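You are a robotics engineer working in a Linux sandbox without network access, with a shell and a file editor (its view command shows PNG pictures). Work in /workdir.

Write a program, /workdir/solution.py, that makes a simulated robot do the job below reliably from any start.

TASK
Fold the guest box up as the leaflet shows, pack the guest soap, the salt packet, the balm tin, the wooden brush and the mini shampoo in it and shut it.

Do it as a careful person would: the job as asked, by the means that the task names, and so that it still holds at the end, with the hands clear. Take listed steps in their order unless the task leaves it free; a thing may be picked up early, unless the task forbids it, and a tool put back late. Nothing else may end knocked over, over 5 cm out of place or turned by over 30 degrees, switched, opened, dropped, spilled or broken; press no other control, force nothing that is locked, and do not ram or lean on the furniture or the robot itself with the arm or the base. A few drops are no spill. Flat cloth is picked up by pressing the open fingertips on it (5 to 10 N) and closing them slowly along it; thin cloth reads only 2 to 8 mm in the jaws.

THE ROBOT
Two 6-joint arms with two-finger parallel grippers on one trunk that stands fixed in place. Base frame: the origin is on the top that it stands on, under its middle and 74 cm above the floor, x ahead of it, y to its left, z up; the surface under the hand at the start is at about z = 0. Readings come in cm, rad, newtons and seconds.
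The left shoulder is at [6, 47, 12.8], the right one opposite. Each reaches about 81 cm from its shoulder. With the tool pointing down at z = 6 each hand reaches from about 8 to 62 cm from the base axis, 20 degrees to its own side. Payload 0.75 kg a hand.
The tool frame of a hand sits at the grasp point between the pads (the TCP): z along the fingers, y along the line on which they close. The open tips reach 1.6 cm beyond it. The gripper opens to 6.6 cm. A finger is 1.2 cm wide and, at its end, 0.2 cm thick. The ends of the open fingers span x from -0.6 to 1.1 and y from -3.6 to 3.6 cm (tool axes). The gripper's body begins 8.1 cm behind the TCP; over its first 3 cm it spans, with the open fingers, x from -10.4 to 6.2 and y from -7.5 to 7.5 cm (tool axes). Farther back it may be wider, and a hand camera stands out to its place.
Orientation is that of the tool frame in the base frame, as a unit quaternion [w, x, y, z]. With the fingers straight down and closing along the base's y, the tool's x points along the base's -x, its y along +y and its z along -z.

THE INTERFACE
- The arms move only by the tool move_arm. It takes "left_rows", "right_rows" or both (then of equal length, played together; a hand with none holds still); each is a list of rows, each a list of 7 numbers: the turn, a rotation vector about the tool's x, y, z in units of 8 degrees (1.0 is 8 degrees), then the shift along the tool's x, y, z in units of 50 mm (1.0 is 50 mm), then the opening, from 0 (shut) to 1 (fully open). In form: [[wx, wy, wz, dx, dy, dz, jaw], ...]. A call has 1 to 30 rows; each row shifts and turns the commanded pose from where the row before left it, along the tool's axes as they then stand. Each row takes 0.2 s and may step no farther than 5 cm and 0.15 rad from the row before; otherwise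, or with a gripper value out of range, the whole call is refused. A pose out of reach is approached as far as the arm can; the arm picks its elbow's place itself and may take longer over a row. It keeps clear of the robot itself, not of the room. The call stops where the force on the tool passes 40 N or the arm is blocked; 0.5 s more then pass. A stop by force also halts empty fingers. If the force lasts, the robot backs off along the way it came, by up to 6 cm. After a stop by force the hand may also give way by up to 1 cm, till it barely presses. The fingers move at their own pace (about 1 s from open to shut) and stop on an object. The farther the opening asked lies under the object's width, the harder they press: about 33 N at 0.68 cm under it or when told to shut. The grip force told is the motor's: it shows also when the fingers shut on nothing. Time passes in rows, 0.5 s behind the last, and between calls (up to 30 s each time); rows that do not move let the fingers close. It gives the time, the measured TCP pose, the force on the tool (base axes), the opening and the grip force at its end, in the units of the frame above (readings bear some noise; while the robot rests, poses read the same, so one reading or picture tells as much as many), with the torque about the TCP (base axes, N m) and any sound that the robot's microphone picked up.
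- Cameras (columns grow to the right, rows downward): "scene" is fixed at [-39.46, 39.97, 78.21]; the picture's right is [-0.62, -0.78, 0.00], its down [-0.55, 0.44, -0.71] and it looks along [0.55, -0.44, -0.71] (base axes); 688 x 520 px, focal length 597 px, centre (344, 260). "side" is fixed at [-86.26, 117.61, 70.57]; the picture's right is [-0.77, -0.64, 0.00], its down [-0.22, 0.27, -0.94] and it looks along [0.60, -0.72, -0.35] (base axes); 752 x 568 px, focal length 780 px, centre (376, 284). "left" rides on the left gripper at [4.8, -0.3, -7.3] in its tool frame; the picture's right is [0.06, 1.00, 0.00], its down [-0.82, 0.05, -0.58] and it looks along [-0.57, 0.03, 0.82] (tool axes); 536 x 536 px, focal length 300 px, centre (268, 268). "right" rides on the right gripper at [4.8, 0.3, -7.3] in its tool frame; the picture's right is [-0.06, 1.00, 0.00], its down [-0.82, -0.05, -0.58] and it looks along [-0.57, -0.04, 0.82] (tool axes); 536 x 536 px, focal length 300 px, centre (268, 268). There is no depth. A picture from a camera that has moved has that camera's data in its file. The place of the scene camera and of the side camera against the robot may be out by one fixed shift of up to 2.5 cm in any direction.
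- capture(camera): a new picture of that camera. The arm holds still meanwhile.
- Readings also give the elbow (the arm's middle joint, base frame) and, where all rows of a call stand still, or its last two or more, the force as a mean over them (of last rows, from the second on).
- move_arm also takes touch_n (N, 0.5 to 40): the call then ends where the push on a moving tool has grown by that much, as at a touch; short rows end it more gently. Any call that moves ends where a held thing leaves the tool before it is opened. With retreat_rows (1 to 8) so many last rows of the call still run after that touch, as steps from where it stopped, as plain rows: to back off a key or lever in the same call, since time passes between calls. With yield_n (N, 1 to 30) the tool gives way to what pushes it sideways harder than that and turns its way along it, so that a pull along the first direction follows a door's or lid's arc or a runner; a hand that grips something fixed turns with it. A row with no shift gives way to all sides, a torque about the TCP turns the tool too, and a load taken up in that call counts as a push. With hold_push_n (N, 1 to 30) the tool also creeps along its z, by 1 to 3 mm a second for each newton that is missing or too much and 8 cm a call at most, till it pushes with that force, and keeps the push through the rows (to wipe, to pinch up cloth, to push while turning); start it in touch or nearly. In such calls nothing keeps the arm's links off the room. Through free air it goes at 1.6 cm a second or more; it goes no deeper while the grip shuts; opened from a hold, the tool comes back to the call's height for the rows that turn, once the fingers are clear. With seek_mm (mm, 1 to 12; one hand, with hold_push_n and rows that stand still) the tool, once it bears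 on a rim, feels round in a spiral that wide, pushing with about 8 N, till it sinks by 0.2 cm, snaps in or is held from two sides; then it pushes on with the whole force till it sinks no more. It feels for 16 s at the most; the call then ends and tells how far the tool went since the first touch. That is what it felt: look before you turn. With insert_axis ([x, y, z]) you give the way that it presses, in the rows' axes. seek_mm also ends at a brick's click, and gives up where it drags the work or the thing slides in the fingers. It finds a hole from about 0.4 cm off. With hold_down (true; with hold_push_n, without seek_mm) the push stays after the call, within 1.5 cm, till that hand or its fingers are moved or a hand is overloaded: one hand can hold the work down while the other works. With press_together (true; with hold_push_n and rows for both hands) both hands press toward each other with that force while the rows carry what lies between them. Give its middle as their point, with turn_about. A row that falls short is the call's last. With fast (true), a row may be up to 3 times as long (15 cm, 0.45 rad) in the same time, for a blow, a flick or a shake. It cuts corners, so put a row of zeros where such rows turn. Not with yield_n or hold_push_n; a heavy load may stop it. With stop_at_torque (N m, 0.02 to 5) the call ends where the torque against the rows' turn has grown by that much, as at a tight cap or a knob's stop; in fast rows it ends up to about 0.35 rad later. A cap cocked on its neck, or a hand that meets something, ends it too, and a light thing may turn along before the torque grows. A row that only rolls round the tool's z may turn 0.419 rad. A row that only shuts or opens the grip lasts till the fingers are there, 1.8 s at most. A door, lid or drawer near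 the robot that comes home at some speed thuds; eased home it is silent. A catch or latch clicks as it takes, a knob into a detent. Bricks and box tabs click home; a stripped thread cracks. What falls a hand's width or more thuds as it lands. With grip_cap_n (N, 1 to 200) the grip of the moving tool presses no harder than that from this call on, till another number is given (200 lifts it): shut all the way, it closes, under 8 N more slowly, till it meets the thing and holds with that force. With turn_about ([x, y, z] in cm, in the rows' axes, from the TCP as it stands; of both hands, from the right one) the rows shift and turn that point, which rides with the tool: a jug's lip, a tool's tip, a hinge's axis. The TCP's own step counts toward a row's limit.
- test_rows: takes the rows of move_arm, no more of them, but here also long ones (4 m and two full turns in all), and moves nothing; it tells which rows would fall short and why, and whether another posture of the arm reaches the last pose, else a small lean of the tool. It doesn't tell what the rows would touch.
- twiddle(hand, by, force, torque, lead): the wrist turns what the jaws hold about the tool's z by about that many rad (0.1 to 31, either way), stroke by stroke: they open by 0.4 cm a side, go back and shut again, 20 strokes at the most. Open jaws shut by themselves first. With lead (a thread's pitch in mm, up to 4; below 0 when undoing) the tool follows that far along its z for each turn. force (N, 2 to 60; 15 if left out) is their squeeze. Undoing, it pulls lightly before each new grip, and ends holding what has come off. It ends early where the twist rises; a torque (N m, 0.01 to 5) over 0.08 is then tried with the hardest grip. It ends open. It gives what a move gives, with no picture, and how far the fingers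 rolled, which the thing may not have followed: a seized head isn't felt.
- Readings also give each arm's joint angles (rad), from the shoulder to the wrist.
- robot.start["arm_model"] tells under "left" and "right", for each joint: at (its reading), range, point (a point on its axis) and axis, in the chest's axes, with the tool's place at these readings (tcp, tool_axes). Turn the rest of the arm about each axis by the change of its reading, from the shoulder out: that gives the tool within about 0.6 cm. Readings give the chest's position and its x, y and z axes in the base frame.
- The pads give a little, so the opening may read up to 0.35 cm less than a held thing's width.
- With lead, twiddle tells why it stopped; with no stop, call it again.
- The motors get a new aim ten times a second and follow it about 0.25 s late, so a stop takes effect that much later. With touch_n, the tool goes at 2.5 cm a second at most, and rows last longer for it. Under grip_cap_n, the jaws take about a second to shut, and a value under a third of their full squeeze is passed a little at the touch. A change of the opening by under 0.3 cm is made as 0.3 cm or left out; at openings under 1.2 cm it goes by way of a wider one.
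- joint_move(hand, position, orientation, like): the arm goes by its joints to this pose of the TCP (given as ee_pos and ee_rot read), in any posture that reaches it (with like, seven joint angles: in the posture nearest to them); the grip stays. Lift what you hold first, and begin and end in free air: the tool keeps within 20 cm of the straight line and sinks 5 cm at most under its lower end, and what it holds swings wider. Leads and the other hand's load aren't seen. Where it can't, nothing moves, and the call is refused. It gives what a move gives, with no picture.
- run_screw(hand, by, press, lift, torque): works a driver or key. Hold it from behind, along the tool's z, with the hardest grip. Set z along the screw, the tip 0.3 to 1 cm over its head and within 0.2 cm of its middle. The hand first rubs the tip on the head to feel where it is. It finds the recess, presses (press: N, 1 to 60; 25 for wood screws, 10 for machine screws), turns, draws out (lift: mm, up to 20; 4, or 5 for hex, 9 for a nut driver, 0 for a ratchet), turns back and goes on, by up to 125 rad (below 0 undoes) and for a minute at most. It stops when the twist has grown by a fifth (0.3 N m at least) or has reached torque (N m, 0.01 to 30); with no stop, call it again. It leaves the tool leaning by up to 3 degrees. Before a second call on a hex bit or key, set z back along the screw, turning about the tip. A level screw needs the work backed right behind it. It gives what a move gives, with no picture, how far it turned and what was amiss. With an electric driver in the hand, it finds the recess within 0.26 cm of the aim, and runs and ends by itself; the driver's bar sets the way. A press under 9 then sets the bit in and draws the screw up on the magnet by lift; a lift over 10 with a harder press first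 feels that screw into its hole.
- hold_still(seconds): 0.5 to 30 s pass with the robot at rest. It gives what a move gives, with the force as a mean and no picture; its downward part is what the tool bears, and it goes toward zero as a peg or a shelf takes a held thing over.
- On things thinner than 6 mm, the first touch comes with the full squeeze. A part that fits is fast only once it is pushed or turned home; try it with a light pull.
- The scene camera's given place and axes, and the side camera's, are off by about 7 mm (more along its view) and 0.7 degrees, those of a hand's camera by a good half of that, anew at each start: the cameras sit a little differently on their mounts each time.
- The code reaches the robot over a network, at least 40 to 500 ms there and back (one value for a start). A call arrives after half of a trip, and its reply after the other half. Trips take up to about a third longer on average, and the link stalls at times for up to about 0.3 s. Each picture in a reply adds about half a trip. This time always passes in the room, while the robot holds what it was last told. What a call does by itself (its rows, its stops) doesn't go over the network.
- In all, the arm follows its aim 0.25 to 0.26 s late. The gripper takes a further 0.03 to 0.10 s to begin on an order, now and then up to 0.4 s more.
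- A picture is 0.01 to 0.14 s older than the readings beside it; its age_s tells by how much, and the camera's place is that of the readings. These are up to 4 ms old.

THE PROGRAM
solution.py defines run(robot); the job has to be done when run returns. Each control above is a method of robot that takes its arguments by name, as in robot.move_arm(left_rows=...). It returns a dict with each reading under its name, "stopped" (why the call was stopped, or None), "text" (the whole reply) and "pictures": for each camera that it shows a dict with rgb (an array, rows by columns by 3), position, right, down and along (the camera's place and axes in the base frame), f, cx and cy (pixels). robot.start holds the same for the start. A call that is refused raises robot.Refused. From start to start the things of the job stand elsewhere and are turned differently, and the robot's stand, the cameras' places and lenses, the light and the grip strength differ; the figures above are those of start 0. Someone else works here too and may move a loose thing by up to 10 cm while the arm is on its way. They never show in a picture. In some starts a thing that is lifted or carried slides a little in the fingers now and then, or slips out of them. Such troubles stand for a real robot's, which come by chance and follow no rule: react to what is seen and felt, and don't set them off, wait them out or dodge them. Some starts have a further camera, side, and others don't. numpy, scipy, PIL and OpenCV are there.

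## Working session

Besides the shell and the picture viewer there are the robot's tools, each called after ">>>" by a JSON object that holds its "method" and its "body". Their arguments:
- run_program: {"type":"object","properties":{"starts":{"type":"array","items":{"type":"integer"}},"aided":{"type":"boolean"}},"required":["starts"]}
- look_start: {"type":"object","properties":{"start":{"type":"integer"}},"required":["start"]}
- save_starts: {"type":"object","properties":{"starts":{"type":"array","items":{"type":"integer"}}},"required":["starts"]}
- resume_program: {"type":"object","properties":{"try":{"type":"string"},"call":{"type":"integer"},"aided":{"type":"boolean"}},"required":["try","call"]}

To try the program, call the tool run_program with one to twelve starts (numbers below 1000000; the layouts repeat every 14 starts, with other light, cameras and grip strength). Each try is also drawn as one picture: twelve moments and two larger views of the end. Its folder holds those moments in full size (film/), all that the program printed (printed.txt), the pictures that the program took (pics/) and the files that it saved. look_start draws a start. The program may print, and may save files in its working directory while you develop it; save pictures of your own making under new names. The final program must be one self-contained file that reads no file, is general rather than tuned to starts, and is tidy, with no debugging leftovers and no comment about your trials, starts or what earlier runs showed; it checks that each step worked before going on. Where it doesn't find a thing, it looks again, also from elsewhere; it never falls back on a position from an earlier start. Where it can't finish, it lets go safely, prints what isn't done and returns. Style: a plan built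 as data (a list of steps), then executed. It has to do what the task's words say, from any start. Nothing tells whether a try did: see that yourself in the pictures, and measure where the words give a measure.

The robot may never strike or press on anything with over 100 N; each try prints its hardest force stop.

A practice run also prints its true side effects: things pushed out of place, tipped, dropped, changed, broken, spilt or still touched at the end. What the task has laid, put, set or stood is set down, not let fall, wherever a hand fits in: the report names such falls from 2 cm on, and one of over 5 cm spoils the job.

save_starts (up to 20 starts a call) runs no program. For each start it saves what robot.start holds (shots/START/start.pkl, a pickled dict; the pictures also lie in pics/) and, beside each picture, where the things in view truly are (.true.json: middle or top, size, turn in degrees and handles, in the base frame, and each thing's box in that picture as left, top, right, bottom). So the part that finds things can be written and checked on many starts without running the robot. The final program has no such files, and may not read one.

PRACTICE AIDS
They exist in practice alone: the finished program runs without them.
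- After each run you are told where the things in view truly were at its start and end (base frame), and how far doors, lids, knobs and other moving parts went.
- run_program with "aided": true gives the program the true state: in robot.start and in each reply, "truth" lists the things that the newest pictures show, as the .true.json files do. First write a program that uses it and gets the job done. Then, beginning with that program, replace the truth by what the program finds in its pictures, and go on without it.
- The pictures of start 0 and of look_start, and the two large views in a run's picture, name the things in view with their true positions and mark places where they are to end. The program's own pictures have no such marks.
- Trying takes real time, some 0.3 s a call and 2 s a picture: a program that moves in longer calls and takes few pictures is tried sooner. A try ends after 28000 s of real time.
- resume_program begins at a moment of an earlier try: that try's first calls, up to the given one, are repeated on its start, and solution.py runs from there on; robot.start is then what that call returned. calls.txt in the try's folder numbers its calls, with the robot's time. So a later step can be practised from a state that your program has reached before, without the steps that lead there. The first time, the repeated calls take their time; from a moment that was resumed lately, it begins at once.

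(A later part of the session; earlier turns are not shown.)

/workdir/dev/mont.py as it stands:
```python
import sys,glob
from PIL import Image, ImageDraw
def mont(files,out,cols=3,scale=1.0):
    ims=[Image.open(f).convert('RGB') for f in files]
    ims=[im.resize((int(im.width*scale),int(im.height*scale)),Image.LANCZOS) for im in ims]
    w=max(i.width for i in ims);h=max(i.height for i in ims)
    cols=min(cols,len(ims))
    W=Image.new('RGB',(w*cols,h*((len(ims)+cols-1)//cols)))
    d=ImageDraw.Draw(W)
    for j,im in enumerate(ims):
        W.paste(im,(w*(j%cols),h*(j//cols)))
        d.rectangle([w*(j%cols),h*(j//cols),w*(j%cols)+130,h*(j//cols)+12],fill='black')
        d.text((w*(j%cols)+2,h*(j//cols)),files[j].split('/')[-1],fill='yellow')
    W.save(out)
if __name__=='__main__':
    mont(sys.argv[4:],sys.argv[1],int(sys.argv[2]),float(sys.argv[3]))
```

>>> {"method": "run_program", "body": {"starts": [7,6,11], "aided": true}}

```text
start 7: the program ran to its end; ended at 78 s after 62 calls; force stops 1, the hardest at 41 N; side effects: none; picture: runs/004_start7/film.png
truly, at the start (base frame, cm): guest box middle [7.2, -19.6, 0.2], turned 5.0 degrees; guest soap middle [43.3, -38.6, 1.1], turned 79.0 degrees; guest box inside top [7.2, -19.4, 0.3], turned 5.0 degrees; salt packet middle [24.2, 30.7, 1.1], turned 14.0 degrees; balm tin middle [28.7, -36.0, 1.0], turned 167.0 degrees; wooden brush middle [1.7, 25.2, 1.1], turned -95.0 degrees; mini shampoo middle [15.8, 29.6, 1.1], turned 83.0 degrees; guest box leaflet middle [46.2, -1.3, 13.3], turned -82.0 degrees; guest box right back ear middle [18.4, -6.8, 0.2], turned to 0.0 degrees (shut 90.0, open 0.0); guest box right lid wing middle [16.3, 4.8, 0.2], turned to 0.0 degrees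 (shut 90.0, open 0.0); guest box right side middle [19.5, -18.5, 0.2], turned to 0.0 degrees (shut 90.0, open 0.0); bath salts jar middle [55.0, -54.0, 5.5], turned -90.0 degrees; guest box lid middle [5.1, 3.4, 0.2], turned to 0.0 degrees (shut 90.0, open 0.0); guest box back wall middle [6.1, -7.8, 0.2], turned to -0.0 degrees (shut 90.0, open 0.0); guest box right front ear middle [20.5, -30.2, 0.2], turned to -0.0 degrees (shut 90.0, open 0.0); guest box lid flap middle [4.1, 14.2, 0.2], turned to 0.0 degrees (shut 90.0, open 0.0)
truly, at the end (base frame, cm): guest box middle [7.2, -19.6, 0.2], turned 5.0 degrees; guest soap middle [43.3, -38.6, 1.1], turned 79.0 degrees; guest box inside top [7.2, -19.4, 0.3], turned 5.0 degrees; salt packet middle [24.2, 30.7, 1.1], turned 14.0 degrees; balm tin middle [28.7, -36.0, 1.0], turned 167.0 degrees; wooden brush middle [1.7, 25.2, 1.1], turned -95.0 degrees; mini shampoo middle [15.8, 29.6, 1.1], turned 83.0 degrees; guest box right side middle [19.5, -18.5, 0.2], turned to 0.0 degrees (shut 90.0, open 0.0); guest box right back ear middle [18.4, -6.8, 0.2], turned to 0.0 degrees (shut 90.0, open 0.0); guest box right front ear middle [20.5, -30.2, 0.2], turned to -0.0 degrees (shut 90.0, open 0.0); guest box back wall middle [6.1, -7.8, 0.2], turned to -0.0 degrees (shut 90.0, open 0.0); guest box front wall middle [8.3, -31.4, 0.2], turned to -0.0 degrees (shut 90.0, open 0.0); guest box leaflet middle [46.2, -1.3, 13.3], turned -82.0 degrees; guest box right lid wing middle [16.3, 4.8, 0.2], turned to 0.0 degrees (shut 90.0, open 0.0); guest box wall top middle [8.6, -34.4, 0.2], turned to -0.0 degrees (shut 90.0, open 0.0); guest box inner wall middle [8.9, -37.3, 0.2], turned to -0.0 degrees (shut 90.0, open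 0.0)
truly, parts that move: guest box right back ear turns from 90 (shut) to 0 (open) degrees: 0 at the start, 0 to 0 on the way, 0 at the end; guest box right lid wing turns from 90 (shut) to 0 (open) degrees: 0 at the start, 0 to 0 on the way, 0 at the end; guest box right side turns from 90 (shut) to 0 (open) degrees: 0 at the start, 0 to 0 on the way, 0 at the end; guest box lid turns from 90 (shut) to 0 (open) degrees: 0 at the start, 0 to 0 on the way, 0 at the end; guest box back wall turns from 90 (shut) to 0 (open) degrees: -0 at the start, -0 to -0 on the way, -0 at the end; guest box right front ear turns from 90 (shut) to 0 (open) degrees: -0 at the start, -0 to -0 on the way, -0 at the end; guest box lid flap turns from 90 (shut) to 0 (open) degrees: 0 at the start, 0 to 0 on the way, 0 at the end; guest box front wall turns from 90 (shut) to 0 (open) degrees: -0 at the start, -0 to -0 on the way, -0 at the end
=-0 RLW=0 RS=0 WT=-0
   cap 24 left  box [7.2, -19.6, 0.2] 5.0 tilt 0 BW=-0 FW=-0 IW=-0 RBE=0 RFE=-0 RLW=0 RS=0 WT=-0
   !! ['stops so far: 2, the hardest at 41 N']
t=58.7 l cmd [13.26 -4.29  8.05] at [30.14  5.82 20.9 ] rot [  1.5 -54.2  26.8] F [-0.3, -0.6, 1.0] gap 6.6  box [7.2, -19.6, 0.2] 5.0 tilt 0 BW=-0 FW=-0 IW=-0 RBE=0 RFE=-0 RLW=0 RS=0 WT=-0
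   cap 25 left  box [7.2, -19.6, 0.2] 5.0 tilt 0 BW=-0 FW=-0 IW=-0 RBE=0 RFE=-0 RLW=0 RS=0 WT=-0
   !! ['stops so far: 2, the hardest at 41 N']
t=61.8 l cmd [ 16.56 -11.32  23.49] at [22.82 -3.2  32.29] rot [  3.6 -55.   26.3] F [-0.5, -3.7, 0.1] gap 6.6  box [7.2, -19.6, 0.2] 5.0 tilt 0 BW=-0 FW=-0 IW=-0 RBE=0 RFE=-0 RLW=0 RS=0 WT=-0
   cap 26 left  box [7.2, -19.6, 0.2] 5.0 tilt 0 BW=-0 FW=-0 IW=-0 RBE=0 RFE=-0 RLW=0 RS=0 WT=-0
   !! ['stops so far: 2, the hardest at 41 N']
t=64.2 l cmd [12.73 -8.38 13.69] at [27.3   0.66 24.61] rot [  1.2 -54.4  26.6] F [-0.3, 0.0, 0.9] gap 6.6  box [7.2, -19.6, 0.2] 5.0 tilt 0 BW=-0 FW=-0 IW=-0 RBE=0 RFE=-0 RLW=0 RS=0 WT=-0
   cap 27 left  box [7.2, -19.6, 0.2] 5.0 tilt 0 BW=-0 FW=-0 IW=-0 RBE=0 RFE=-0 RLW=0 RS=0 WT=-0
   !! ['stops so far: 2, the hardest at 41 N']
t=67.1 l cmd [17.63 -2.49 15.73] at [25.78  7.3  28.33] rot [  1.8 -54.3  25.8] F [-1.9, 3.7, -1.2] gap 6.6  box [7.2, -19.6, 0.2] 5.0 tilt 0 BW=-0 FW=-0 IW=-0 RBE=0 RFE=-0 RLW=0 RS=0 WT=-0
   cap 28 left  box [7.2, -19.6, 0.2] 5.0 tilt 0 BW=-0 FW=-0 IW=-0 RBE=0 RFE=-0 RLW=0 RS=0 WT=-0
   !! ['stops so far: 2, the hardest at 41 N']
t=70.5 l cmd [12.52 -0.24 19.26] at [20.    6.67 26.04] rot [  1.6 -54.4  26.5] F [0.9, 2.4, -1.0] gap 6.6  box [7.2, -19.6, 0.2] 5.0 tilt 0 BW=-0 FW=-0 IW=-0 RBE=0 RFE=-0 RLW=0 RS=0 WT=-0
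   cap 29 left  box [7.2, -19.6, 0.2] 5.0 tilt 0 BW=-0 FW=-0 IW=-0 RBE=0 RFE=-0 RLW=0 RS=0 WT=-0
   !! ['stops so far: 2, the hardest at 41 N']
t=73.9 l cmd [11.68  7.14 15.  ] at [19.62 13.54 20.88] rot [  2.6 -54.4  25.7] F [1.6, -4.9, 0.9] gap 6.6  box [7.2, -19.6, 0.2] 5.0 tilt 0 BW=-0 FW=-0 LF=0 RBE=0 RFE=-0 RLW=0 RS=0 WT=-0
   cap 30 left  box [7.2, -19.6, 0.2] 5.0 tilt 0 BW=-0 FW=-0 LF=0 RBE=0 RFE=-0 RLW=0 RS=0 WT=-0
   !! ['left hand out of reach, approached as far as the arm can: row 12 (row 12: joint 5 at its end (1 is at the shoulder); short by 2.4 cm and 0.0 rad)', 'stops so far: 2, the hardest at 41 N']
t=77.4 l cmd [22. 35. 30.] at [ 3.25 37.57 32.31] rot [  1.5 -55.3  26.6] F [0.4, -1.6, -1.6] gap 6.6  box [7.2, -19.6, 0.2] 5.0 tilt 0 BW=-0 FW=-0 IW=-0 RBE=0 RFE=-0 RLW=0 RS=0 WT=-0

start 6: the program ran to its end; ended at 112 s after 62 calls; force stops 2, the hardest at 40 N; side effects: none; picture: runs/004_start6/film.png
truly, at the start (base frame, cm): guest box middle [7.6, -16.8, 0.2], turned -6.0 degrees; guest soap middle [40.8, -51.9, 1.1], turned -1.0 degrees; guest box inside top [7.6, -16.7, 0.3], turned -6.0 degrees; salt packet middle [30.5, 15.5, 1.1], turned -49.0 degrees; balm tin middle [24.2, -42.0, 1.0], turned 105.0 degrees; wooden brush middle [28.4, 35.1, 1.1], turned 58.0 degrees; mini shampoo middle [17.0, 32.0, 1.1], turned -127.0 degrees; guest box leaflet middle [45.9, -4.0, 13.3], turned -89.0 degrees; guest box right lid wing middle [21.3, 5.3, 0.2], turned to 0.0 degrees (shut 90.0, open 0.0); guest box right back ear middle [21.1, -6.4, 0.2], turned to 0.0 degrees (shut 90.0, open 0.0); guest box lid middle [10.0, 6.2, 0.2], turned to 0.0 degrees (shut 90.0, open 0.0); guest box right side middle [19.9, -18.1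, 0.2], turned to 0.0 degrees (shut 90.0, open 0.0); guest box back wall middle [8.9, -5.1, 0.2], turned to -0.0 degrees (shut 90.0, open 0.0); bath salts jar middle [55.0, -54.0, 5.5], turned -90.0 degrees; guest box lid flap middle [11.2, 17.0, 0.2], turned to 0.0 degrees (shut 90.0, open 0.0); guest box right front ear middle [18.6, -29.8, 0.2], turned to -0.0 degrees (shut 90.0, open 0.0)
truly, at the end (base frame, cm): guest box middle [6.9, -16.9, 0.2], turned -8.0 degrees; guest soap middle [40.8, -51.9, 1.1], turned -1.0 degrees; guest box inside top [6.9, -16.7, 0.3], turned -8.0 degrees; salt packet middle [30.5, 15.5, 1.1], turned -49.0 degrees; balm tin middle [24.2, -42.0, 1.0], turned 105.0 degrees; wooden brush middle [28.4, 35.1, 1.1], turned 58.0 degrees; mini shampoo middle [17.0, 32.0, 1.1], turned -127.0 degrees; guest box right front ear middle [17.5, -30.2, 0.2], turned to 0.1 degrees (shut 90.0, open 0.0); guest box lid flap middle [11.3, 16.8, 0.2], turned to -0.0 degrees (shut 90.0, open 0.0); guest box right side middle [19.1, -18.5, 0.2], turned to -0.0 degrees (shut 90.0, open 0.0); guest box inner wall middle [4.5, -34.5, 0.2], turned to -0.0 degrees (shut 90.0, open 0.0); guest box wall top middle [4.9, -31.6, 0.2], turned to -0.0 degrees (shut 90.0, open 0.0); guest box front wall middle [5.3, -28.6, 0.2], turned to 0.0 degrees (shut 90.0, open 0.0); guest box left lid wing middle [-1.2, 7.8, 0.2], turned to 0.0 degrees (shut 90.0, open 0.0); guest box lid middle [9.9, 6.0, 0.2], turned to 0.0 degrees (shut 90.0, open 0.0); guest box right back ear middle [20.6, -6.9, 0.2], turned to 0.0 degrees (shut 90.0, open 0.0)
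truly, parts that move: guest box right lid wing turns from 90 (shut) to 0 (open) degrees: 0 at the start, 0 to 0 on the way, -0 at the end; guest box right back ear turns from 90 (shut) to 0 (open) degrees: 0 at the start, 0 to 0 on the way, 0 at the end; guest box lid turns from 90 (shut) to 0 (open) degrees: 0 at the start, 0 to 0 on the way, 0 at the end; guest box right side turns from 90 (shut) to 0 (open) degrees: 0 at the start, -0.1 to 0 on the way, -0 at the end; guest box back wall turns from 90 (shut) to 0 (open) degrees: -0 at the start, -0 to -0 on the way, -0 at the end; guest box lid flap turns from 90 (shut) to 0 (open) degrees: 0 at the start, 0 to 0 on the way, -0 at the end; guest box right front ear turns from 90 (shut) to 0 (open) degrees: -0 at the start, -0 to 0.1 on the way, 0.1 at the end; guest box front wall turns from 90 (shut) to 0 (open) degrees: -0 at the start, -0 to -0 on the way, 0 at the end
ch, approached as far as the arm can: row 6 (row 6: joint 6 at its end (1 is at the shoulder); short by 0.7 cm and 0.052 rad)', 'stops so far: 2, the hardest at 40 N']
t=93.7 l cmd [ 8.83 10.86 19.37] at [24.24 -5.72 23.24] rot [ -2.3 -34.2  81.1] F [1.1, -4.9, 0.6] gap 6.6  box [6.9, -16.9, 0.2] -8.0 tilt 0 BW=-0 IW=-0 L=0 LF=-0 RBE=0 RFE=0 RLW=-0 RS=-0
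   cap 26 left  box [6.9, -16.9, 0.2] -8.0 tilt 0 BW=-0 IW=-0 L=0 LF=-0 RBE=0 RFE=0 RLW=-0 RS=-0
   !! ['left hand out of reach, approached as far as the arm can: row 1 (row 1: joint 6 at its end (1 is at the shoulder); short by 0.8 cm and 0.035 rad)', 'stops so far: 2, the hardest at 40 N']
t=95.5 l cmd [ 11.24 -11.15  15.25] at [25.87 -5.41 23.7 ] rot [  4.8 -55.   45. ] F [-0.5, 1.5, -1.0] gap 6.6  box [6.9, -16.9, 0.2] -8.0 tilt 0 BW=-0 IW=-0 L=0 LF=-0 RBE=0 RFE=0 RLW=-0 RS=-0
   cap 27 left  box [6.9, -16.9, 0.2] -8.0 tilt 0 BW=-0 IW=-0 L=0 LF=-0 RBE=0 RFE=0 RLW=-0 RS=-0
   !! ['stops so far: 2, the hardest at 40 N']
t=99.7 l cmd [10.97  5.05 23.55] at [ 9.62  2.77 25.52] rot [  2.4 -52.5  48.1] F [0.2, 3.8, -3.2] gap 6.6  box [6.9, -16.9, 0.2] -8.0 tilt 0 BW=-0 LBE=0 LLW=0 LS=0 L=0 LF=-0 RBE=0 RFE=0 RLW=-0
   cap 28 left  box [6.9, -16.9, 0.2] -8.0 tilt 0 BW=-0 LBE=0 LLW=0 LS=0 L=0 LF=-0 RBE=0 RFE=0 RLW=-0
   !! ['left hand out of reach, approached as far as the arm can: row 11 (row 11: joint 6 at its end (1 is at the shoulder); short by 0.5 cm and 0.105 rad)', 'stops so far: 2, the hardest at 40 N']
t=103.6 l cmd [13.91 -7.86 23.24] at [16.56 -2.81 28.98] rot [ 12.1 -67.6  18. ] F [0.0, -2.9, 1.0] gap 6.6  box [6.9, -16.9, 0.2] -8.0 tilt 0 BW=-0 LBE=0 LLW=0 L=0 LF=-0 RBE=0 RFE=0 RLW=-0 RS=-0
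   cap 29 left  box [6.9, -16.9, 0.2] -8.0 tilt 0 BW=-0 LBE=0 LLW=0 L=0 LF=-0 RBE=0 RFE=0 RLW=-0 RS=-0
   !! ['stops so far: 2, the hardest at 40 N']
t=108.0 l cmd [10.65 -0.45 13.78] at [20.97  6.97 22.98] rot [ 10.7 -65.7  20.6] F [-0.5, 3.8, -0.7] gap 6.6  box [6.9, -16.9, 0.2] -8.0 tilt 0 BW=-0 LLW=0 L=0 LF=-0 RBE=0 RFE=0 RLW=-0 RS=-0
   cap 30 left  box [6.9, -16.9, 0.2] -8.0 tilt 0 BW=-0 LLW=0 L=0 LF=-0 RBE=0 RFE=0 RLW=-0 RS=-0
   !! ['left hand out of reach, approached as far as the arm can: row 10 (row 10: joint 5 at its end (1 is at the shoulder); short by 2.2 cm and 0.0 rad)', 'stops so far: 2, the hardest at 40 N']
t=111.6 l cmd [22. 35. 30.] at [ 5.67 26.07 32.89] rot [ 11.3 -67.   19.8] F [0.0, -0.5, -0.2] gap 6.6  box [6.9, -16.9, 0.2] -8.0 tilt 0 FW=0 IW=-0 LLW=0 L=0 LF=-0 RBE=0 RFE=0 RS=-0 WT=-0

start 11: the program ran to its end; ended at 81 s after 62 calls; force stops 3, the hardest at 51 N; side effects: none; picture: runs/004_start11/film.png
truly, at the start (base frame, cm): guest box middle [5.6, -18.9, 0.2], turned -25.0 degrees; guest soap middle [42.2, -35.2, 1.1], turned -104.0 degrees; guest box inside top [5.7, -18.7, 0.3], turned -25.0 degrees; salt packet middle [14.6, 26.1, 1.1], turned -5.0 degrees; balm tin middle [27.4, -44.6, 1.0], turned 50.0 degrees; wooden brush middle [1.8, 30.5, 1.1], turned -98.0 degrees; mini shampoo middle [39.2, 26.7, 1.1], turned 140.0 degrees; guest box right lid wing middle [25.9, -2.5, 0.2], turned to 0.0 degrees (shut 90.0, open 0.0); guest box leaflet middle [47.9, -3.1, 13.3], turned -92.0 degrees; guest box right back ear middle [21.8, -13.5, 0.2], turned to 0.0 degrees (shut 90.0, open 0.0); guest box lid middle [15.5, 2.0, 0.2], turned to 0.0 degrees (shut 90.0, open 0.0); guest box lid flap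 middle [20.2, 11.8, 0.2], turned to 0.0 degrees (shut 90.0, open 0.0); guest box back wall middle [10.7, -8.2, 0.2], turned to -0.0 degrees (shut 90.0, open 0.0); guest box left lid wing middle [5.5, 7.2, 0.2], turned to 0.0 degrees (shut 90.0, open 0.0); guest box right side middle [16.8, -24.1, 0.2], turned to 0.0 degrees (shut 90.0, open 0.0); guest box left back ear middle [-0.5, -3.0, 0.2], turned to 0.0 degrees (shut 90.0, open 0.0)
truly, at the end (base frame, cm): guest box middle [5.6, -18.9, 0.2], turned -25.0 degrees; guest soap middle [42.2, -35.2, 1.1], turned -104.0 degrees; guest box inside top [5.7, -18.7, 0.3], turned -25.0 degrees; salt packet middle [14.6, 26.1, 1.1], turned -5.0 degrees; balm tin middle [27.4, -44.6, 1.0], turned 50.0 degrees; wooden brush middle [1.8, 30.5, 1.1], turned -98.0 degrees; mini shampoo middle [39.2, 26.7, 1.1], turned 140.0 degrees; guest box right front ear middle [11.7, -34.8, 0.2], turned to -0.0 degrees (shut 90.0, open 0.0); guest box front wall middle [0.6, -29.6, 0.2], turned to -0.0 degrees (shut 90.0, open 0.0); guest box wall top middle [-0.7, -32.3, 0.2], turned to -0.0 degrees (shut 90.0, open 0.0); guest box inner wall middle [-2.0, -34.9, 0.2], turned to -0.0 degrees (shut 90.0, open 0.0); guest box right side middle [16.8, -24.1, 0.2], turned to 0.0 degrees (shut 90.0, open 0.0); guest box left front ear middle [-10.5, -24.2, 0.2], turned to -0.0 degrees (shut 90.0, open 0.0); guest box left side middle [-5.5, -13.6, 0.2], turned to 0.0 degrees (shut 90.0, open 0.0); guest box right back ear middle [21.8, -13.5, 0.2], turned to 0.0 degrees (shut 90.0, open 0.0); guest box back wall middle [10.7, -8.2, 0.2], turned to -0.0 degrees (shut 90.0, open 0.0)
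truly, parts that move: guest box right lid wing turns from 90 (shut) to 0 (open) degrees: 0 at the start, 0 to 0 on the way, 0 at the end; guest box right back ear turns from 90 (shut) to 0 (open) degrees: 0 at the start, 0 to 0 on the way, 0 at the end; guest box lid turns from 90 (shut) to 0 (open) degrees: 0 at the start, 0 to 0 on the way, 0 at the end; guest box lid flap turns from 90 (shut) to 0 (open) degrees: 0 at the start, 0 to 0 on the way, 0 at the end; guest box back wall turns from 90 (shut) to 0 (open) degrees: -0 at the start, -0 to -0 on the way, -0 at the end; guest box left lid wing turns from 90 (shut) to 0 (open) degrees: 0 at the start, 0 to 0 on the way, 0 at the end; guest box right side turns from 90 (shut) to 0 (open) degrees: 0 at the start, 0 to 0 on the way, 0 at the end; guest box left back ear turns from 90 (shut) to 0 (open) degrees: 0 at the start, 0 to 0 on the way, 0 at the end
 LBE=0 L=0 RBE=0 RFE=-0 RS=0 WT=-0
   !! ['stops so far: 5, the hardest at 51 N']
t=66.2 l cmd [ 8.57 -4.99 22.53] at [ 28.11 -10.78  34.49] rot [ 4.3 -1.3 81.6] F [-3.0, 5.9, -3.8] gap 6.6  box [5.6, -18.9, 0.2] -25.0 tilt 0 FW=-0 IW=-0 LFE=-0 RBE=0 RFE=-0 RLW=0 RS=0 WT=-0
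   cap 26 left  box [5.6, -18.9, 0.2] -25.0 tilt 0 FW=-0 IW=-0 LFE=-0 RBE=0 RFE=-0 RLW=0 RS=0 WT=-0
   !! ['left hand out of reach, approached as far as the arm can: row 7 (row 7: the arm is stretched; short by 0.7 cm and 0.122 rad)', 'stops so far: 5, the hardest at 51 N']
t=69.0 l cmd [14.74 -0.98 10.11] at [27.13 -7.85 29.91] rot [-27.4  19.9 142.6] F [-1.5, 1.7, -0.1] gap 6.6  box [5.6, -18.9, 0.2] -25.0 tilt 0 FW=-0 IW=-0 L=0 RBE=0 RFE=-0 RLW=0 RS=0 WT=-0
   cap 27 left  box [5.6, -18.9, 0.2] -25.0 tilt 0 FW=-0 IW=-0 L=0 RBE=0 RFE=-0 RLW=0 RS=0 WT=-0
   !! ['left hand out of reach, approached as far as the arm can: row 1 (row 1: the arm is stretched; short by 1.7 cm and 0.035 rad)', 'stops so far: 5, the hardest at 51 N']
t=70.3 l cmd [18.18 10.73 20.94] at [26.58 -8.07 29.8 ] rot [ -9.7  26.6 142.9] F [-0.9, 0.6, -0.2] gap 6.6  box [5.6, -18.9, 0.2] -25.0 tilt 0 FW=-0 IW=-0 L=0 RBE=0 RFE=-0 RLW=0 RS=0 WT=-0
   cap 28 left  box [5.6, -18.9, 0.2] -25.0 tilt 0 FW=-0 IW=-0 L=0 RBE=0 RFE=-0 RLW=0 RS=0 WT=-0
   !! ['left hand out of reach, approached as far as the arm can: row 8 (row 8: joint 6 at its end (1 is at the shoulder); short by 0.4 cm and 0.07 rad)', 'stops so far: 5, the hardest at 51 N']
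t=73.1 l cmd [14.38 -3.85 11.56] at [31.93 -5.7  22.85] rot [-4.3 -3.8 81.5] F [2.5, -5.4, 0.3] gap 6.6  box [5.6, -18.9, 0.2] -25.0 tilt 0 BW=-0 FW=-0 L=0 LF=0 RBE=0 RFE=-0 RLW=0 WT=-0
   cap 29 left  box [5.6, -18.9, 0.2] -25.0 tilt 0 BW=-0 FW=-0 L=0 LF=0 RBE=0 RFE=-0 RLW=0 WT=-0
   !! ['stops so far: 5, the hardest at 51 N']
t=77.8 l cmd [20.54 14.04 20.51] at [14.26  3.71 31.54] rot [-6.4 -3.5 82. ] F [-0.5, 1.5, -0.6] gap 6.6  box [5.6, -18.9, 0.2] -25.0 tilt 0 BW=-0 FW=-0 IW=-0 LLW=0 L=0 LF=0 RFE=-0 RS=0 WT=-0
   cap 30 left  box [5.6, -18.9, 0.2] -25.0 tilt 0 BW=-0 FW=-0 IW=-0 LLW=0 L=0 LF=0 RFE=-0 RS=0 WT=-0
   !! ['left hand out of reach, approached as far as the arm can: row 8 (row 8: joint 5 at its end (1 is at the shoulder); short by 1.8 cm and 0.0 rad)', 'stops so far: 5, the hardest at 51 N']
t=80.6 l cmd [22. 35. 30.] at [-5.85  8.01 37.61] rot [-7.  -3.8 81.7] F [2.4, 5.3, -4.6] gap 6.6  box [5.6, -18.9, 0.2] -25.0 tilt 0 BW=-0 FW=-0 IW=-0 LFE=-0 LS=0 RBE=0 RFE=-0 RS=0 WT=-0
```

```bash
cd /workdir; for s in 7 6 11; do echo == $s; grep -v "^   cap" runs/004_start$s/printed.txt | grep -v "\['stops so far: ., the hardest at .. N'\]$" | sed 's/box \[.*//' | cut -c1-330 | grep -B1 -A2 -m2 '!!'; done; grep -c . runs/004_start*/calls.txt
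```

```text
== 7
   !! ['left hand out of reach, approached as far as the arm can: row 2 (row 2: the arm is stretched; short by 3.0 cm and 0.0 rad)']
t=2.7 l cmd [22. 30. 33.] at [28.57  0.34 21.69] rot [ 1.   0.3 -0.1] F [0.3, -0.3, 0.7] gap 6.6  
t=2.7 r cmd [ 22. -30.  33.] at [ 40.32 -32.9   27.73] rot [-0.1  0.1 -0. ] F [-2.3, -1.6, -2.6] gap 6.6  
   !! ['right hand out of reach, approached as far as the arm can: row 16 (row 16: the arm would meet the other arm; short by 1.0 cm and 0.087 rad)']
t=6.7 r cmd [12.75 -9.09 18.97] at [ 33.61 -15.23  15.23] rot [ -0.4  -3.2 -18.2] F [12.7, -4.4, -1.3] gap 6.6  
   !! ['stops so far: 1', 'stopped in row 4 (right hand): the arm was blocked; the commanded pose is now the measured one']
== 6
   !! ['left hand out of reach, approached as far as the arm can: row 2 (row 2: the arm is stretched; short by 2.4 cm and 0.0 rad)']
t=3.5 l cmd [22. 30. 33.] at [28.63  0.64 22.69] rot [ 0.2  0.  -0. ] F [-0.9, 1.0, 0.1] gap 6.6  
t=3.5 r cmd [ 22. -30.  33.] at [ 41.06 -33.94  27.95] rot [-0.   0.3  0.2] F [-3.7, -1.8, -1.9] gap 6.6  
   !! ['stops so far: 1, the hardest at 40 N', 'stopped in row 13 (right hand): the force on the tool passed its limit at 40 N (the readings are from after the stop); the commanded pose is now the measured one']
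t=6.7 r cmd [ 8.44 -9.12 11.68] at [ 28.18 -14.31   7.78] rot [-1.7 -1.7 -0.7] F [0.1, 2.2, -1.4] gap 6.6 stopped in row 13 (right hand): the force on the tool passed its limit at 40 N (the readings are from after the stop); the commanded pose is now the measured one 
   !! ['right hand out of reach, approached as far as the arm can: row 7 (row 7: the arm would meet the other arm; short by 1.5 cm and 0.14 rad)', 'stops so far: 1, the hardest at 40 N']
== 11
   !! ['left hand out of reach, approached as far as the arm can: row 1 (row 1: the arm is stretched; short by 2.6 cm and 0.0 rad)']
t=2.2 l cmd [22. 30. 33.] at [28.67 -1.39 19.63] rot [-0.2 -0.2  0. ] F [-1.3, 1.5, -0.4] gap 6.6  
t=2.2 r cmd [ 22. -30.  33.] at [ 30.34 -28.55  33.02] rot [-0.   0.1  0. ] F [-2.8, -0.6, -3.1] gap 6.6  
   !! ['stops so far: 1, the hardest at 51 N', 'stopped in row 11 (right hand): the force on the tool passed its limit at 51 N (the readings are from after the stop) (hand on the other arm); the commanded pose is now the measured one']
t=4.9 r cmd [ 9.54 -9.97 10.96] at [ 22.67 -14.04  17.2 ] rot [-3.5 -9.6 -7.2] F [1.3, -1.6, -1.7] gap 6.6 stopped in row 11 (right hand): the force on the tool passed its limit at 51 N (the readings are from after the stop) (hand on the other arm); the commanded pose is now the measured one 
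   !! ['stops so far: 2, the hardest at 51 N', 'stopped in row 9 (right hand): the force on the tool passed its limit at 40 N (the readings are from after the stop) (hand on the other arm); the commanded pose is now the measured one']
runs/004_start11/calls.txt:62
runs/004_start6/calls.txt:62
runs/004_start7/calls.txt:62
```

```bash
cd /workdir; cat > dev/rect.py <<'EOF'
import cv2,numpy as np
im=cv2.imread('runs/002_start0/pics/016_right.png')
uv=(np.array([[578,1098],[311,1110],[315,1345],[581,1352],[570,1020]],float)-[0,804])/1.5
X=np.array([[9.64,9.15,0],[-9.64,9.15,0],[-9.64,-9.15,0],[9.64,-9.15,0],[9.2,14.48,0]])
K=np.array([[300,0,268],[0,300,268],[0,0,1.]])
ok,r,t=cv2.solvePnP(X,uv,K,None); R=cv2.Rodrigues(r)[0]; print(-R.T@t)
s=24
xs=np.arange(-18*s,18*s)/s; ys=-np.arange(-32*s,23*s)/s
G=np.stack([*np.meshgrid(xs,ys),np.zeros((len(ys),len(xs)))],-1)
p=(G@R.T+t.ravel())@K.T; p=(p[...,:2]/p[...,2:]-0.5).astype('f4')
o=cv2.remap(im,p[...,0],p[...,1],cv2.INTER_CUBIC)
for x in range(-15,16,5):
    for y in range(-20,31,5):
        cv2.drawMarker(o,(int((x+18)*s),int((32-y)*s)),(255,255,255),0,8)
cv2.imwrite('tmp/a.png',np.rot90(o))
EOF
python3 dev/rect.py; python3 dev/mont.py tmp/b.png 8 0.45 runs/004_start6/c*_[lr]*.png
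```

```text
[[ 1.24835149]
 [ 2.48804065]
 [33.17947502]]
```

View /workdir/tmp/a.png

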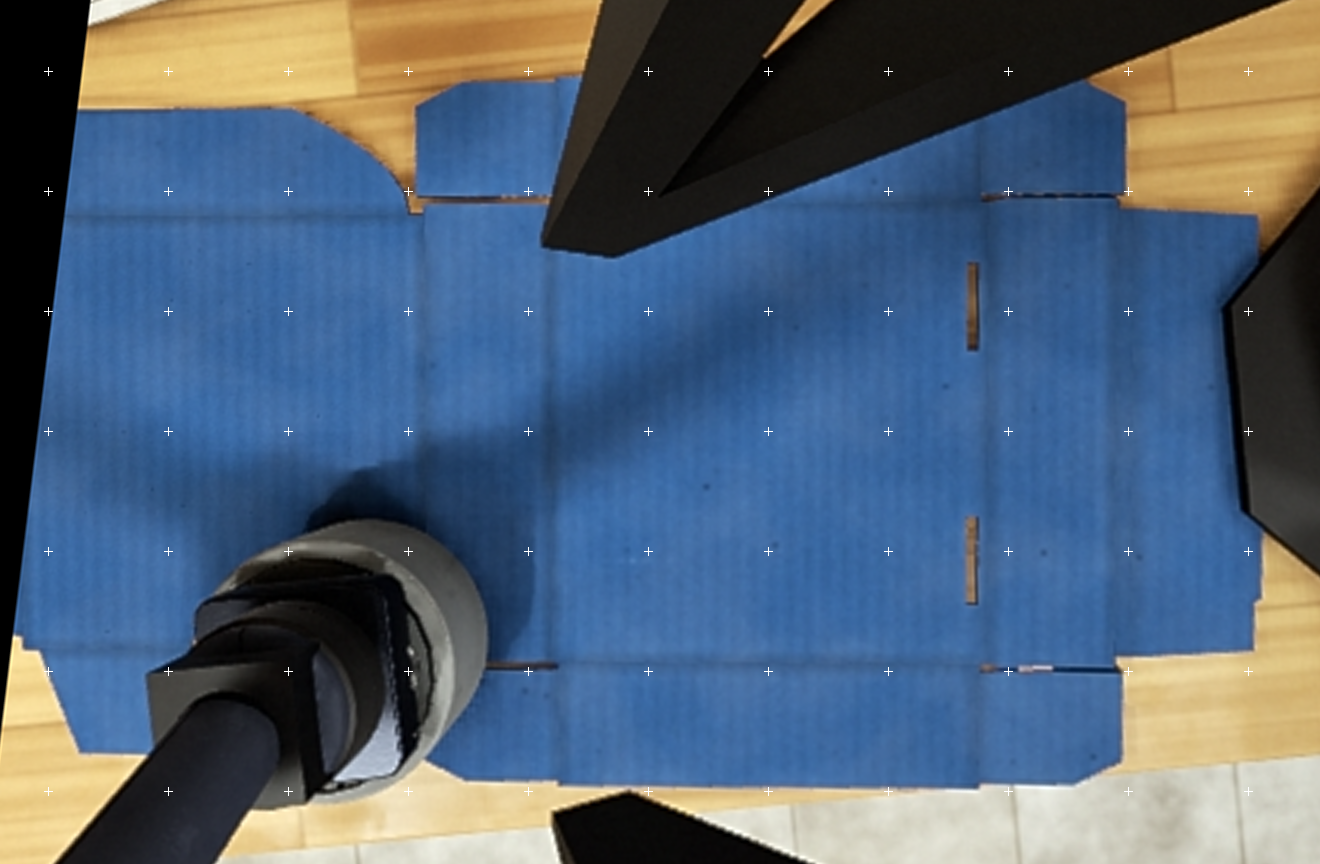

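```bash
cd /workdir; cat > dev/vis0.py <<'EOF'
import cv2,numpy as np,pickle,glob
from scipy.spatial.transform import Rotation as Rot
from scipy.optimize import least_squares
from scipy.ndimage import map_coordinates
HALF=np.array([(0,-20.3),(3.6,-20.3),(3.7,-20.6),(6.9,-20.6),(7.0,-20.3),(9.05,-20.3),(9.35,-15.13),(9.35,-14.46),(9.64,-14.46),(9.9,-14.75),(13.7,-14.75),(14.7,-12.75),(14.75,-8.83),(14.95,-8.83),(14.95,8.83),(14.75,8.83),(14.7,12.75),(13.7,14.75),(9.9,14.75),(9.2,14.9),(10.4,15.6),(11.7,16.8),(12.8,18.4),(13.45,20.0),(13.45,28.9),(9.2,30.8),(9.2,31.77),(8.7,31.77),(8.5,36.2),(0,36.2)])
def outline(half=HALF,sp=0.5,ref=HALF):
    P=[];N=[]
    for s in(1,-1):
        for i in range(len(half)-1):
            a,b=half[i]*[s,1],half[i+1]*[s,1]; L=np.linalg.norm(ref[i+1]-ref[i])
            if L<0.9: continue
            n=max(1,int(L/sp)); t=(np.arange(n)+.5)/n
            P+=list(a+(b-a)*t[:,None]); d=(b-a)/np.linalg.norm(b-a); N+=[np.array([d[1],-d[0]])*s]*n
    P=np.array(P);N=np.array(N)
    return np.c_[P,np.full(len(P),0.3)],np.c_[N,np.zeros(len(N))]
def blueness(rgb):
    f=rgb.astype('f4'); return (f[...,2]-f[...,0])/(f[...,2]+f[...,0]+25)
def samp(im,uv): return map_coordinates(im,[uv[...,1]-0.5,uv[...,0]-0.5],order=1,mode='nearest')
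def proj(X,C,R,pic):
    v=(X-C)@R; return v[...,:2]/np.maximum(v[...,2:],1)*pic['f']+[pic['cx'],pic['cy']]
def camR(pic):
    return Rot.from_matrix(np.column_stack([pic['right'],pic['down'],pic['along']])).as_matrix()
def fitcam(pic,pose,half=HALF):
    rgb=pic['rgb']; bl=blueness(cv2.GaussianBlur(rgb,(0,0),0.7)); h,w=bl.shape
    mx=rgb.max(2); blue=(bl>0.22)&(rgb[...,2]>55); bg=(bl<0.08)&(mx>95)
    blue=cv2.morphologyEx(blue.astype('u1'),cv2.MORPH_CLOSE,np.ones((7,7),'u1')); bg=(bg&(blue==0)).astype('u1')
    sd=cv2.distanceTransform(bg,cv2.DIST_L2,5)-cv2.distanceTransform(blue,cv2.DIST_L2,5)
    P,N=outline(half); B=Rot.from_rotvec([0,0,pose[2]]).as_matrix(); X=P@B.T+[*pose[:2],0]; Nw=N@B.T
    C0=np.array(pic['position']); R0=camR(pic)
    def cam(x): return C0+x[:3],Rot.from_rotvec(x[3:]).as_matrix()@R0
    def ins(uv,m=3): return (uv[:,0]>m)&(uv[:,0]<w-m)&(uv[:,1]>m)&(uv[:,1]<h-m)
    x=np.zeros(6)
    for it in range(3):
        m=ins(proj(X,*cam(x),pic),8)
        if m.sum()<30: return None
        x=least_squares(lambda x:np.r_[samp(sd,proj(X[m],*cam(x),pic)),x[:3]*2,x[3:]*40],x,loss='soft_l1',f_scale=3,x_scale=[1,1,1,.03,.03,.03],diff_step=None,jac='3-point').x
    for rng in (8,4,3):
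        C,R=cam(x)
        Xe=X.copy()
        uv=proj(Xe,C,R,pic); T=np.cross(Nw,[0,0,1]); t=proj(Xe+T*.05,C,R,pic)-uv; n=np.c_[t[:,1],-t[:,0]]; n/=np.linalg.norm(n,axis=1)[:,None]+1e-9
        n*=np.sign(((proj(Xe+Nw*.05,C,R,pic)-uv)*n).sum(1))[:,None]
        s=np.arange(-rng,rng+.1,.5); G=uv[:,None]+n[:,None]*s[None,:,None]
        v=samp(bl,G); g=v[:,:-2]-v[:,2:]; k=g.argmax(1); i=np.arange(len(k))
        wgt=np.clip(g-0.5*g[i,k][:,None],0,None)*(abs(np.arange(g.shape[1])-k[:,None])<4); off=(wgt*s[1:-1]).sum(1)/(wgt.sum(1)+1e-9)
        E=uv+n*off[:,None]
        ok=ins(uv,rng)&(g[i,k]>0.08)&(samp(bl,E-3*n)>0.22)&(samp(bg.astype('f4'),E+5*n)>.5)
        if ok.sum()<30: return None
        f=lambda x:np.r_[((proj(Xe[ok],*cam(x),pic)-E[ok])*n[ok]).sum(1),x[:3]*.3,x[3:]*6]
        sol=least_squares(f,x,loss='soft_l1',f_scale=.7,x_scale=[1,1,1,.03,.03,.03]); x=sol.x
    cov=np.linalg.inv(sol.jac.T@sol.jac)
    return dict(x=x,cam=cam(x),ok=ok,E=E,n=n,rms=np.sqrt(np.mean(np.minimum(sol.fun[:-6]**2,9))),sig=np.sqrt(np.diag(cov)),uv=proj(X,*cam(x),pic))
LOC={'back wall':(0,9.15),'front wall':(0,-9.15),'right side':(9.64,0),'left side':(-9.64,0)}
FLAT={'lid':(0,14.48),'lid flap':(0,31.77),'inner wall':(0,-15.13),'wall top':(0,-14.46),'right back ear':(12.35,8.83),'right front ear':(12.35,-8.83),'left back ear':(-12.35,8.83),'left front ear':(-12.35,-8.83),'right lid wing':(9.2,23.14),'left lid wing':(-9.2,23.14),**LOC}
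def truepose(truth,loc=FLAT):
    a=[];b=[]
    for t in truth:
        if t['name']=='guest box': a.append((0,0)); b.append(t['centre'][:2]); yaw=t['yaw']
        elif t['name'][10:] in loc: a.append(loc[t['name'][10:]]); b.append(t['pivot'][:2])
    if len(a)<3: return None
    a=np.array(a)@[1,1j]; b=np.array(b)@[1,1j]; th=np.angle(((b-b.mean())*np.conj(a-a.mean())).sum()); c=b.mean()-a.mean()*np.exp(1j*th)
    return np.array([c.real,c.imag,th])
if __name__=='__main__':
    import sys
    np.set_printoptions(precision=2,suppress=True,linewidth=200)
    out=[];ims=[]
    for f in sorted(sum((glob.glob(a) for a in sys.argv[2:]),[])):
        d=pickle.load(open(f,'rb')); pose=truepose(d['truth'])
        if pose is None: continue
        r=fitcam(d['pic'],pose)
        if r is None or r['ok'].sum()<70: continue
        h='left' if 'left' in f else 'right'
        print(f[5:],r['ok'].sum(),'%.2f'%r['rms'],r['x'][:3],np.degrees(r['x'][3:]),r['sig'][:3].max().round(2))
        out.append(dict(f=f,h=h,pose=pose,q=d['last'][h+'_joint angles'],last=d['last'],pic={k:v for k,v in d['pic'].items() if k!='rgb'},**r))
        im=d['pic']['rgb'][...,::-1].copy()
        for p,o in zip(r['uv'],r['ok']): cv2.circle(im,(int(np.clip(p[0],-9,999)),int(np.clip(p[1],-9,999))),1,(0,255,0) if o else (0,0,255),-1)
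        ims.append(im)
    pickle.dump(out,open(sys.argv[1],'wb'))
    ims=ims[:: max(1,len(ims)//8)][:8]; ims+=[ims[0]*0]*(8-len(ims))
    cv2.imwrite('tmp/a.png',np.vstack([np.hstack(ims[:4]),np.hstack(ims[4:])]))
EOF
python3 dev/vis0.py tmp/cal.pkl 'runs/004_start*/c*_[lr]*.pkl'
```

```text
004_start11/c01_left.pkl 82 0.79 [-0.59 -1.09 -0.08] [ 0.45  1.7  -2.5 ] 0.57
004_start11/c03_right.pkl 128 0.85 [-1.26 -0.62 -0.49] [ 3.54 -2.73 -1.01] 0.28
004_start11/c04_right.pkl 96 0.66 [-1.36 -0.58 -0.35] [ 3.69 -2.72 -0.52] 0.39
004_start11/c05_right.pkl 127 0.68 [-0.17 -0.42 -0.25] [ 3.3  -0.92 -0.3 ] 0.23
004_start11/c06_right.pkl 129 0.74 [-0.27 -0.37 -0.1 ] [ 3.21 -1.14 -0.26] 0.24
004_start11/c07_right.pkl 129 0.73 [-0.25 -0.37 -0.11] [ 3.22 -1.12 -0.26] 0.24
004_start11/c08_right.pkl 128 0.73 [-0.25 -0.37 -0.13] [ 3.24 -1.11 -0.26] 0.24
004_start11/c09_right.pkl 123 0.73 [-0.62 -0.54 -0.42] [ 3.87 -1.81 -0.04] 0.42
004_start11/c10_right.pkl 103 0.76 [-0.59 -0.81 -0.68] [ 4.04 -1.69 -0.55] 0.18
004_start11/c11_right.pkl 89 0.52 [0.07 0.7  0.78] [-0.11 -1.63 -2.29] 0.22
004_start11/c13_right.pkl 100 0.79 [-0.56 -0.16  0.33] [ 2.86 -0.95 -0.71] 0.21
004_start11/c14_right.pkl 90 0.64 [-1.05  1.05  0.79] [-0.17 -2.77 -2.33] 0.16
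004_start11/c15_right.pkl 87 0.69 [-0.59  0.08 -0.29] [ 1.9  -0.95 -2.98] 0.17
004_start11/c16_right.pkl 101 0.82 [-1.04 -0.57 -0.15] [ 3.43 -2.14 -0.71] 0.23
004_start11/c17_left.pkl 117 0.67 [-0.54 -1.26  0.02] [ 0.17  1.42 -2.15] 0.73
004_start11/c18_left.pkl 131 0.71 [ 0.86 -2.33  1.32] [ 1.58  3.67 -2.01] 0.76
004_start11/c19_left.pkl 103 0.47 [ 0.27 -0.53  0.27] [-1.27  1.27 -3.13] 0.45
004_start11/c20_left.pkl 129 0.67 [ 0.11 -3.91 -0.86] [ 3.18  0.94 -1.03] 0.44
004_start11/c21_left.pkl 129 0.70 [ 0.05 -3.83 -0.84] [ 3.1   0.9  -1.06] 0.46
004_start11/c22_left.pkl 149 0.77 [-0.23 -1.34  0.87] [ 0.53 -0.93 -1.92] 0.47
004_start11/c23_left.pkl 148 0.77 [-0.13 -1.45  0.9 ] [ 0.65 -0.78 -1.88] 0.47
004_start11/c24_left.pkl 147 0.85 [ 0.42 -3.7  -0.03] [ 2.04  1.31 -1.22] 1.0
004_start11/c25_left.pkl 140 0.65 [ 0.57 -4.99 -0.36] [ 5.17 -0.13 -0.31] 0.52
004_start11/c26_left.pkl 79 0.66 [-2.18 -9.27 -9.62] [15.83 -5.66 -0.96] 1.81
004_start11/c27_left.pkl 83 0.32 [-0.42  1.87  0.07] [-5.01 -0.91 -2.55] 2.85
004_start11/c28_left.pkl 84 0.34 [0.05 1.49 0.19] [-4.44 -0.2  -2.55] 2.8
004_start11/c29_left.pkl 90 0.59 [-1.52 -4.26 -0.71] [ 6.16 -3.61 -2.01] 0.99
004_start11/c30_left.pkl 136 0.72 [ 2.1  -5.37  1.56] [ 4.9   4.85 -0.85] 0.97
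004_start6/c03_right.pkl 90 0.60 [ 0.31  0.07 -0.25] [ 1.56 -0.54 -0.2 ] 0.3
004_start6/c04_right.pkl 124 0.71 [ 0.32  0.64 -0.84] [1.4  1.27 0.6 ] 0.21
004_start6/c05_right.pkl 117 0.57 [-0.88  0.53 -0.26] [1.11 0.21 0.07] 0.21
004_start6/c07_right.pkl 83 0.43 [-0.05 -0.13  0.22] [ 0.65 -1.1  -0.37] 0.22
004_start6/c09_right.pkl 104 0.88 [-0.37 -0.5  -0.95] [ 0.72  0.22 -0.08] 0.12
004_start6/c10_right.pkl 109 0.86 [ 0.18 -0.14 -1.36] [ 1.85 -0.41 -0.44] 0.15
004_start6/c11_right.pkl 159 0.62 [ 0.3   0.25 -0.53] [ 1.09  0.3  -0.28] 0.09
004_start6/c13_right.pkl 141 0.71 [-1.06 -0.35 -0.38] [-0.2  -0.43  0.23] 0.14
004_start6/c14_right.pkl 127 0.49 [-0.28  0.79 -0.64] [0.07 1.11 0.63] 0.1
004_start6/c15_right.pkl 142 0.89 [ 0.02  0.53 -0.5 ] [0.27 1.07 0.66] 0.16
004_start6/c28_left.pkl 117 0.71 [ 1.76 -0.77  0.71] [-0.66  5.07  4.91] 0.68
004_start7/c03_right.pkl 140 0.75 [ 0.31  0.9  -0.62] [-2.64  0.82  2.54] 0.12
004_start7/c04_right.pkl 138 0.70 [ 0.15  1.14 -0.49] [-3.18  0.6   2.91] 0.11
004_start7/c05_right.pkl 143 0.65 [-0.03  1.11 -0.48] [-3.3   0.36  2.71] 0.12
004_start7/c06_right.pkl 145 0.66 [-0.06  1.1  -0.49] [-3.28  0.31  2.67] 0.12
004_start7/c07_right.pkl 146 0.67 [-0.07  1.08 -0.48] [-3.29  0.31  2.67] 0.12
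004_start7/c08_right.pkl 145 0.66 [-0.06  1.11 -0.48] [-3.32  0.31  2.68] 0.12
004_start7/c09_right.pkl 140 0.66 [ 0.04  1.17 -0.53] [-3.19  0.45  2.66] 0.12
004_start7/c12_right.pkl 134 0.69 [ 0.4   0.57 -0.67] [-1.76  0.48  2.78] 0.14
004_start7/c13_right.pkl 134 0.68 [ 0.4   0.58 -0.67] [-1.76  0.49  2.78] 0.15
004_start7/c14_right.pkl 133 0.69 [ 0.41  0.57 -0.68] [-1.76  0.51  2.79] 0.15
004_start7/c15_right.pkl 133 0.57 [ 0.22  0.43 -0.58] [-1.7   0.65  2.28] 0.1
004_start7/c16_right.pkl 132 0.56 [ 0.22  0.43 -0.59] [-1.7   0.66  2.28] 0.09
004_start7/c20_left.pkl 97 0.82 [-1.75  1.41 -2.76] [-0.26 -7.16 -3.36] 1.28
004_start7/c28_left.pkl 74 0.45 [ 3.29 -1.6   1.03] [1.83 2.16 0.6 ] 2.09
```

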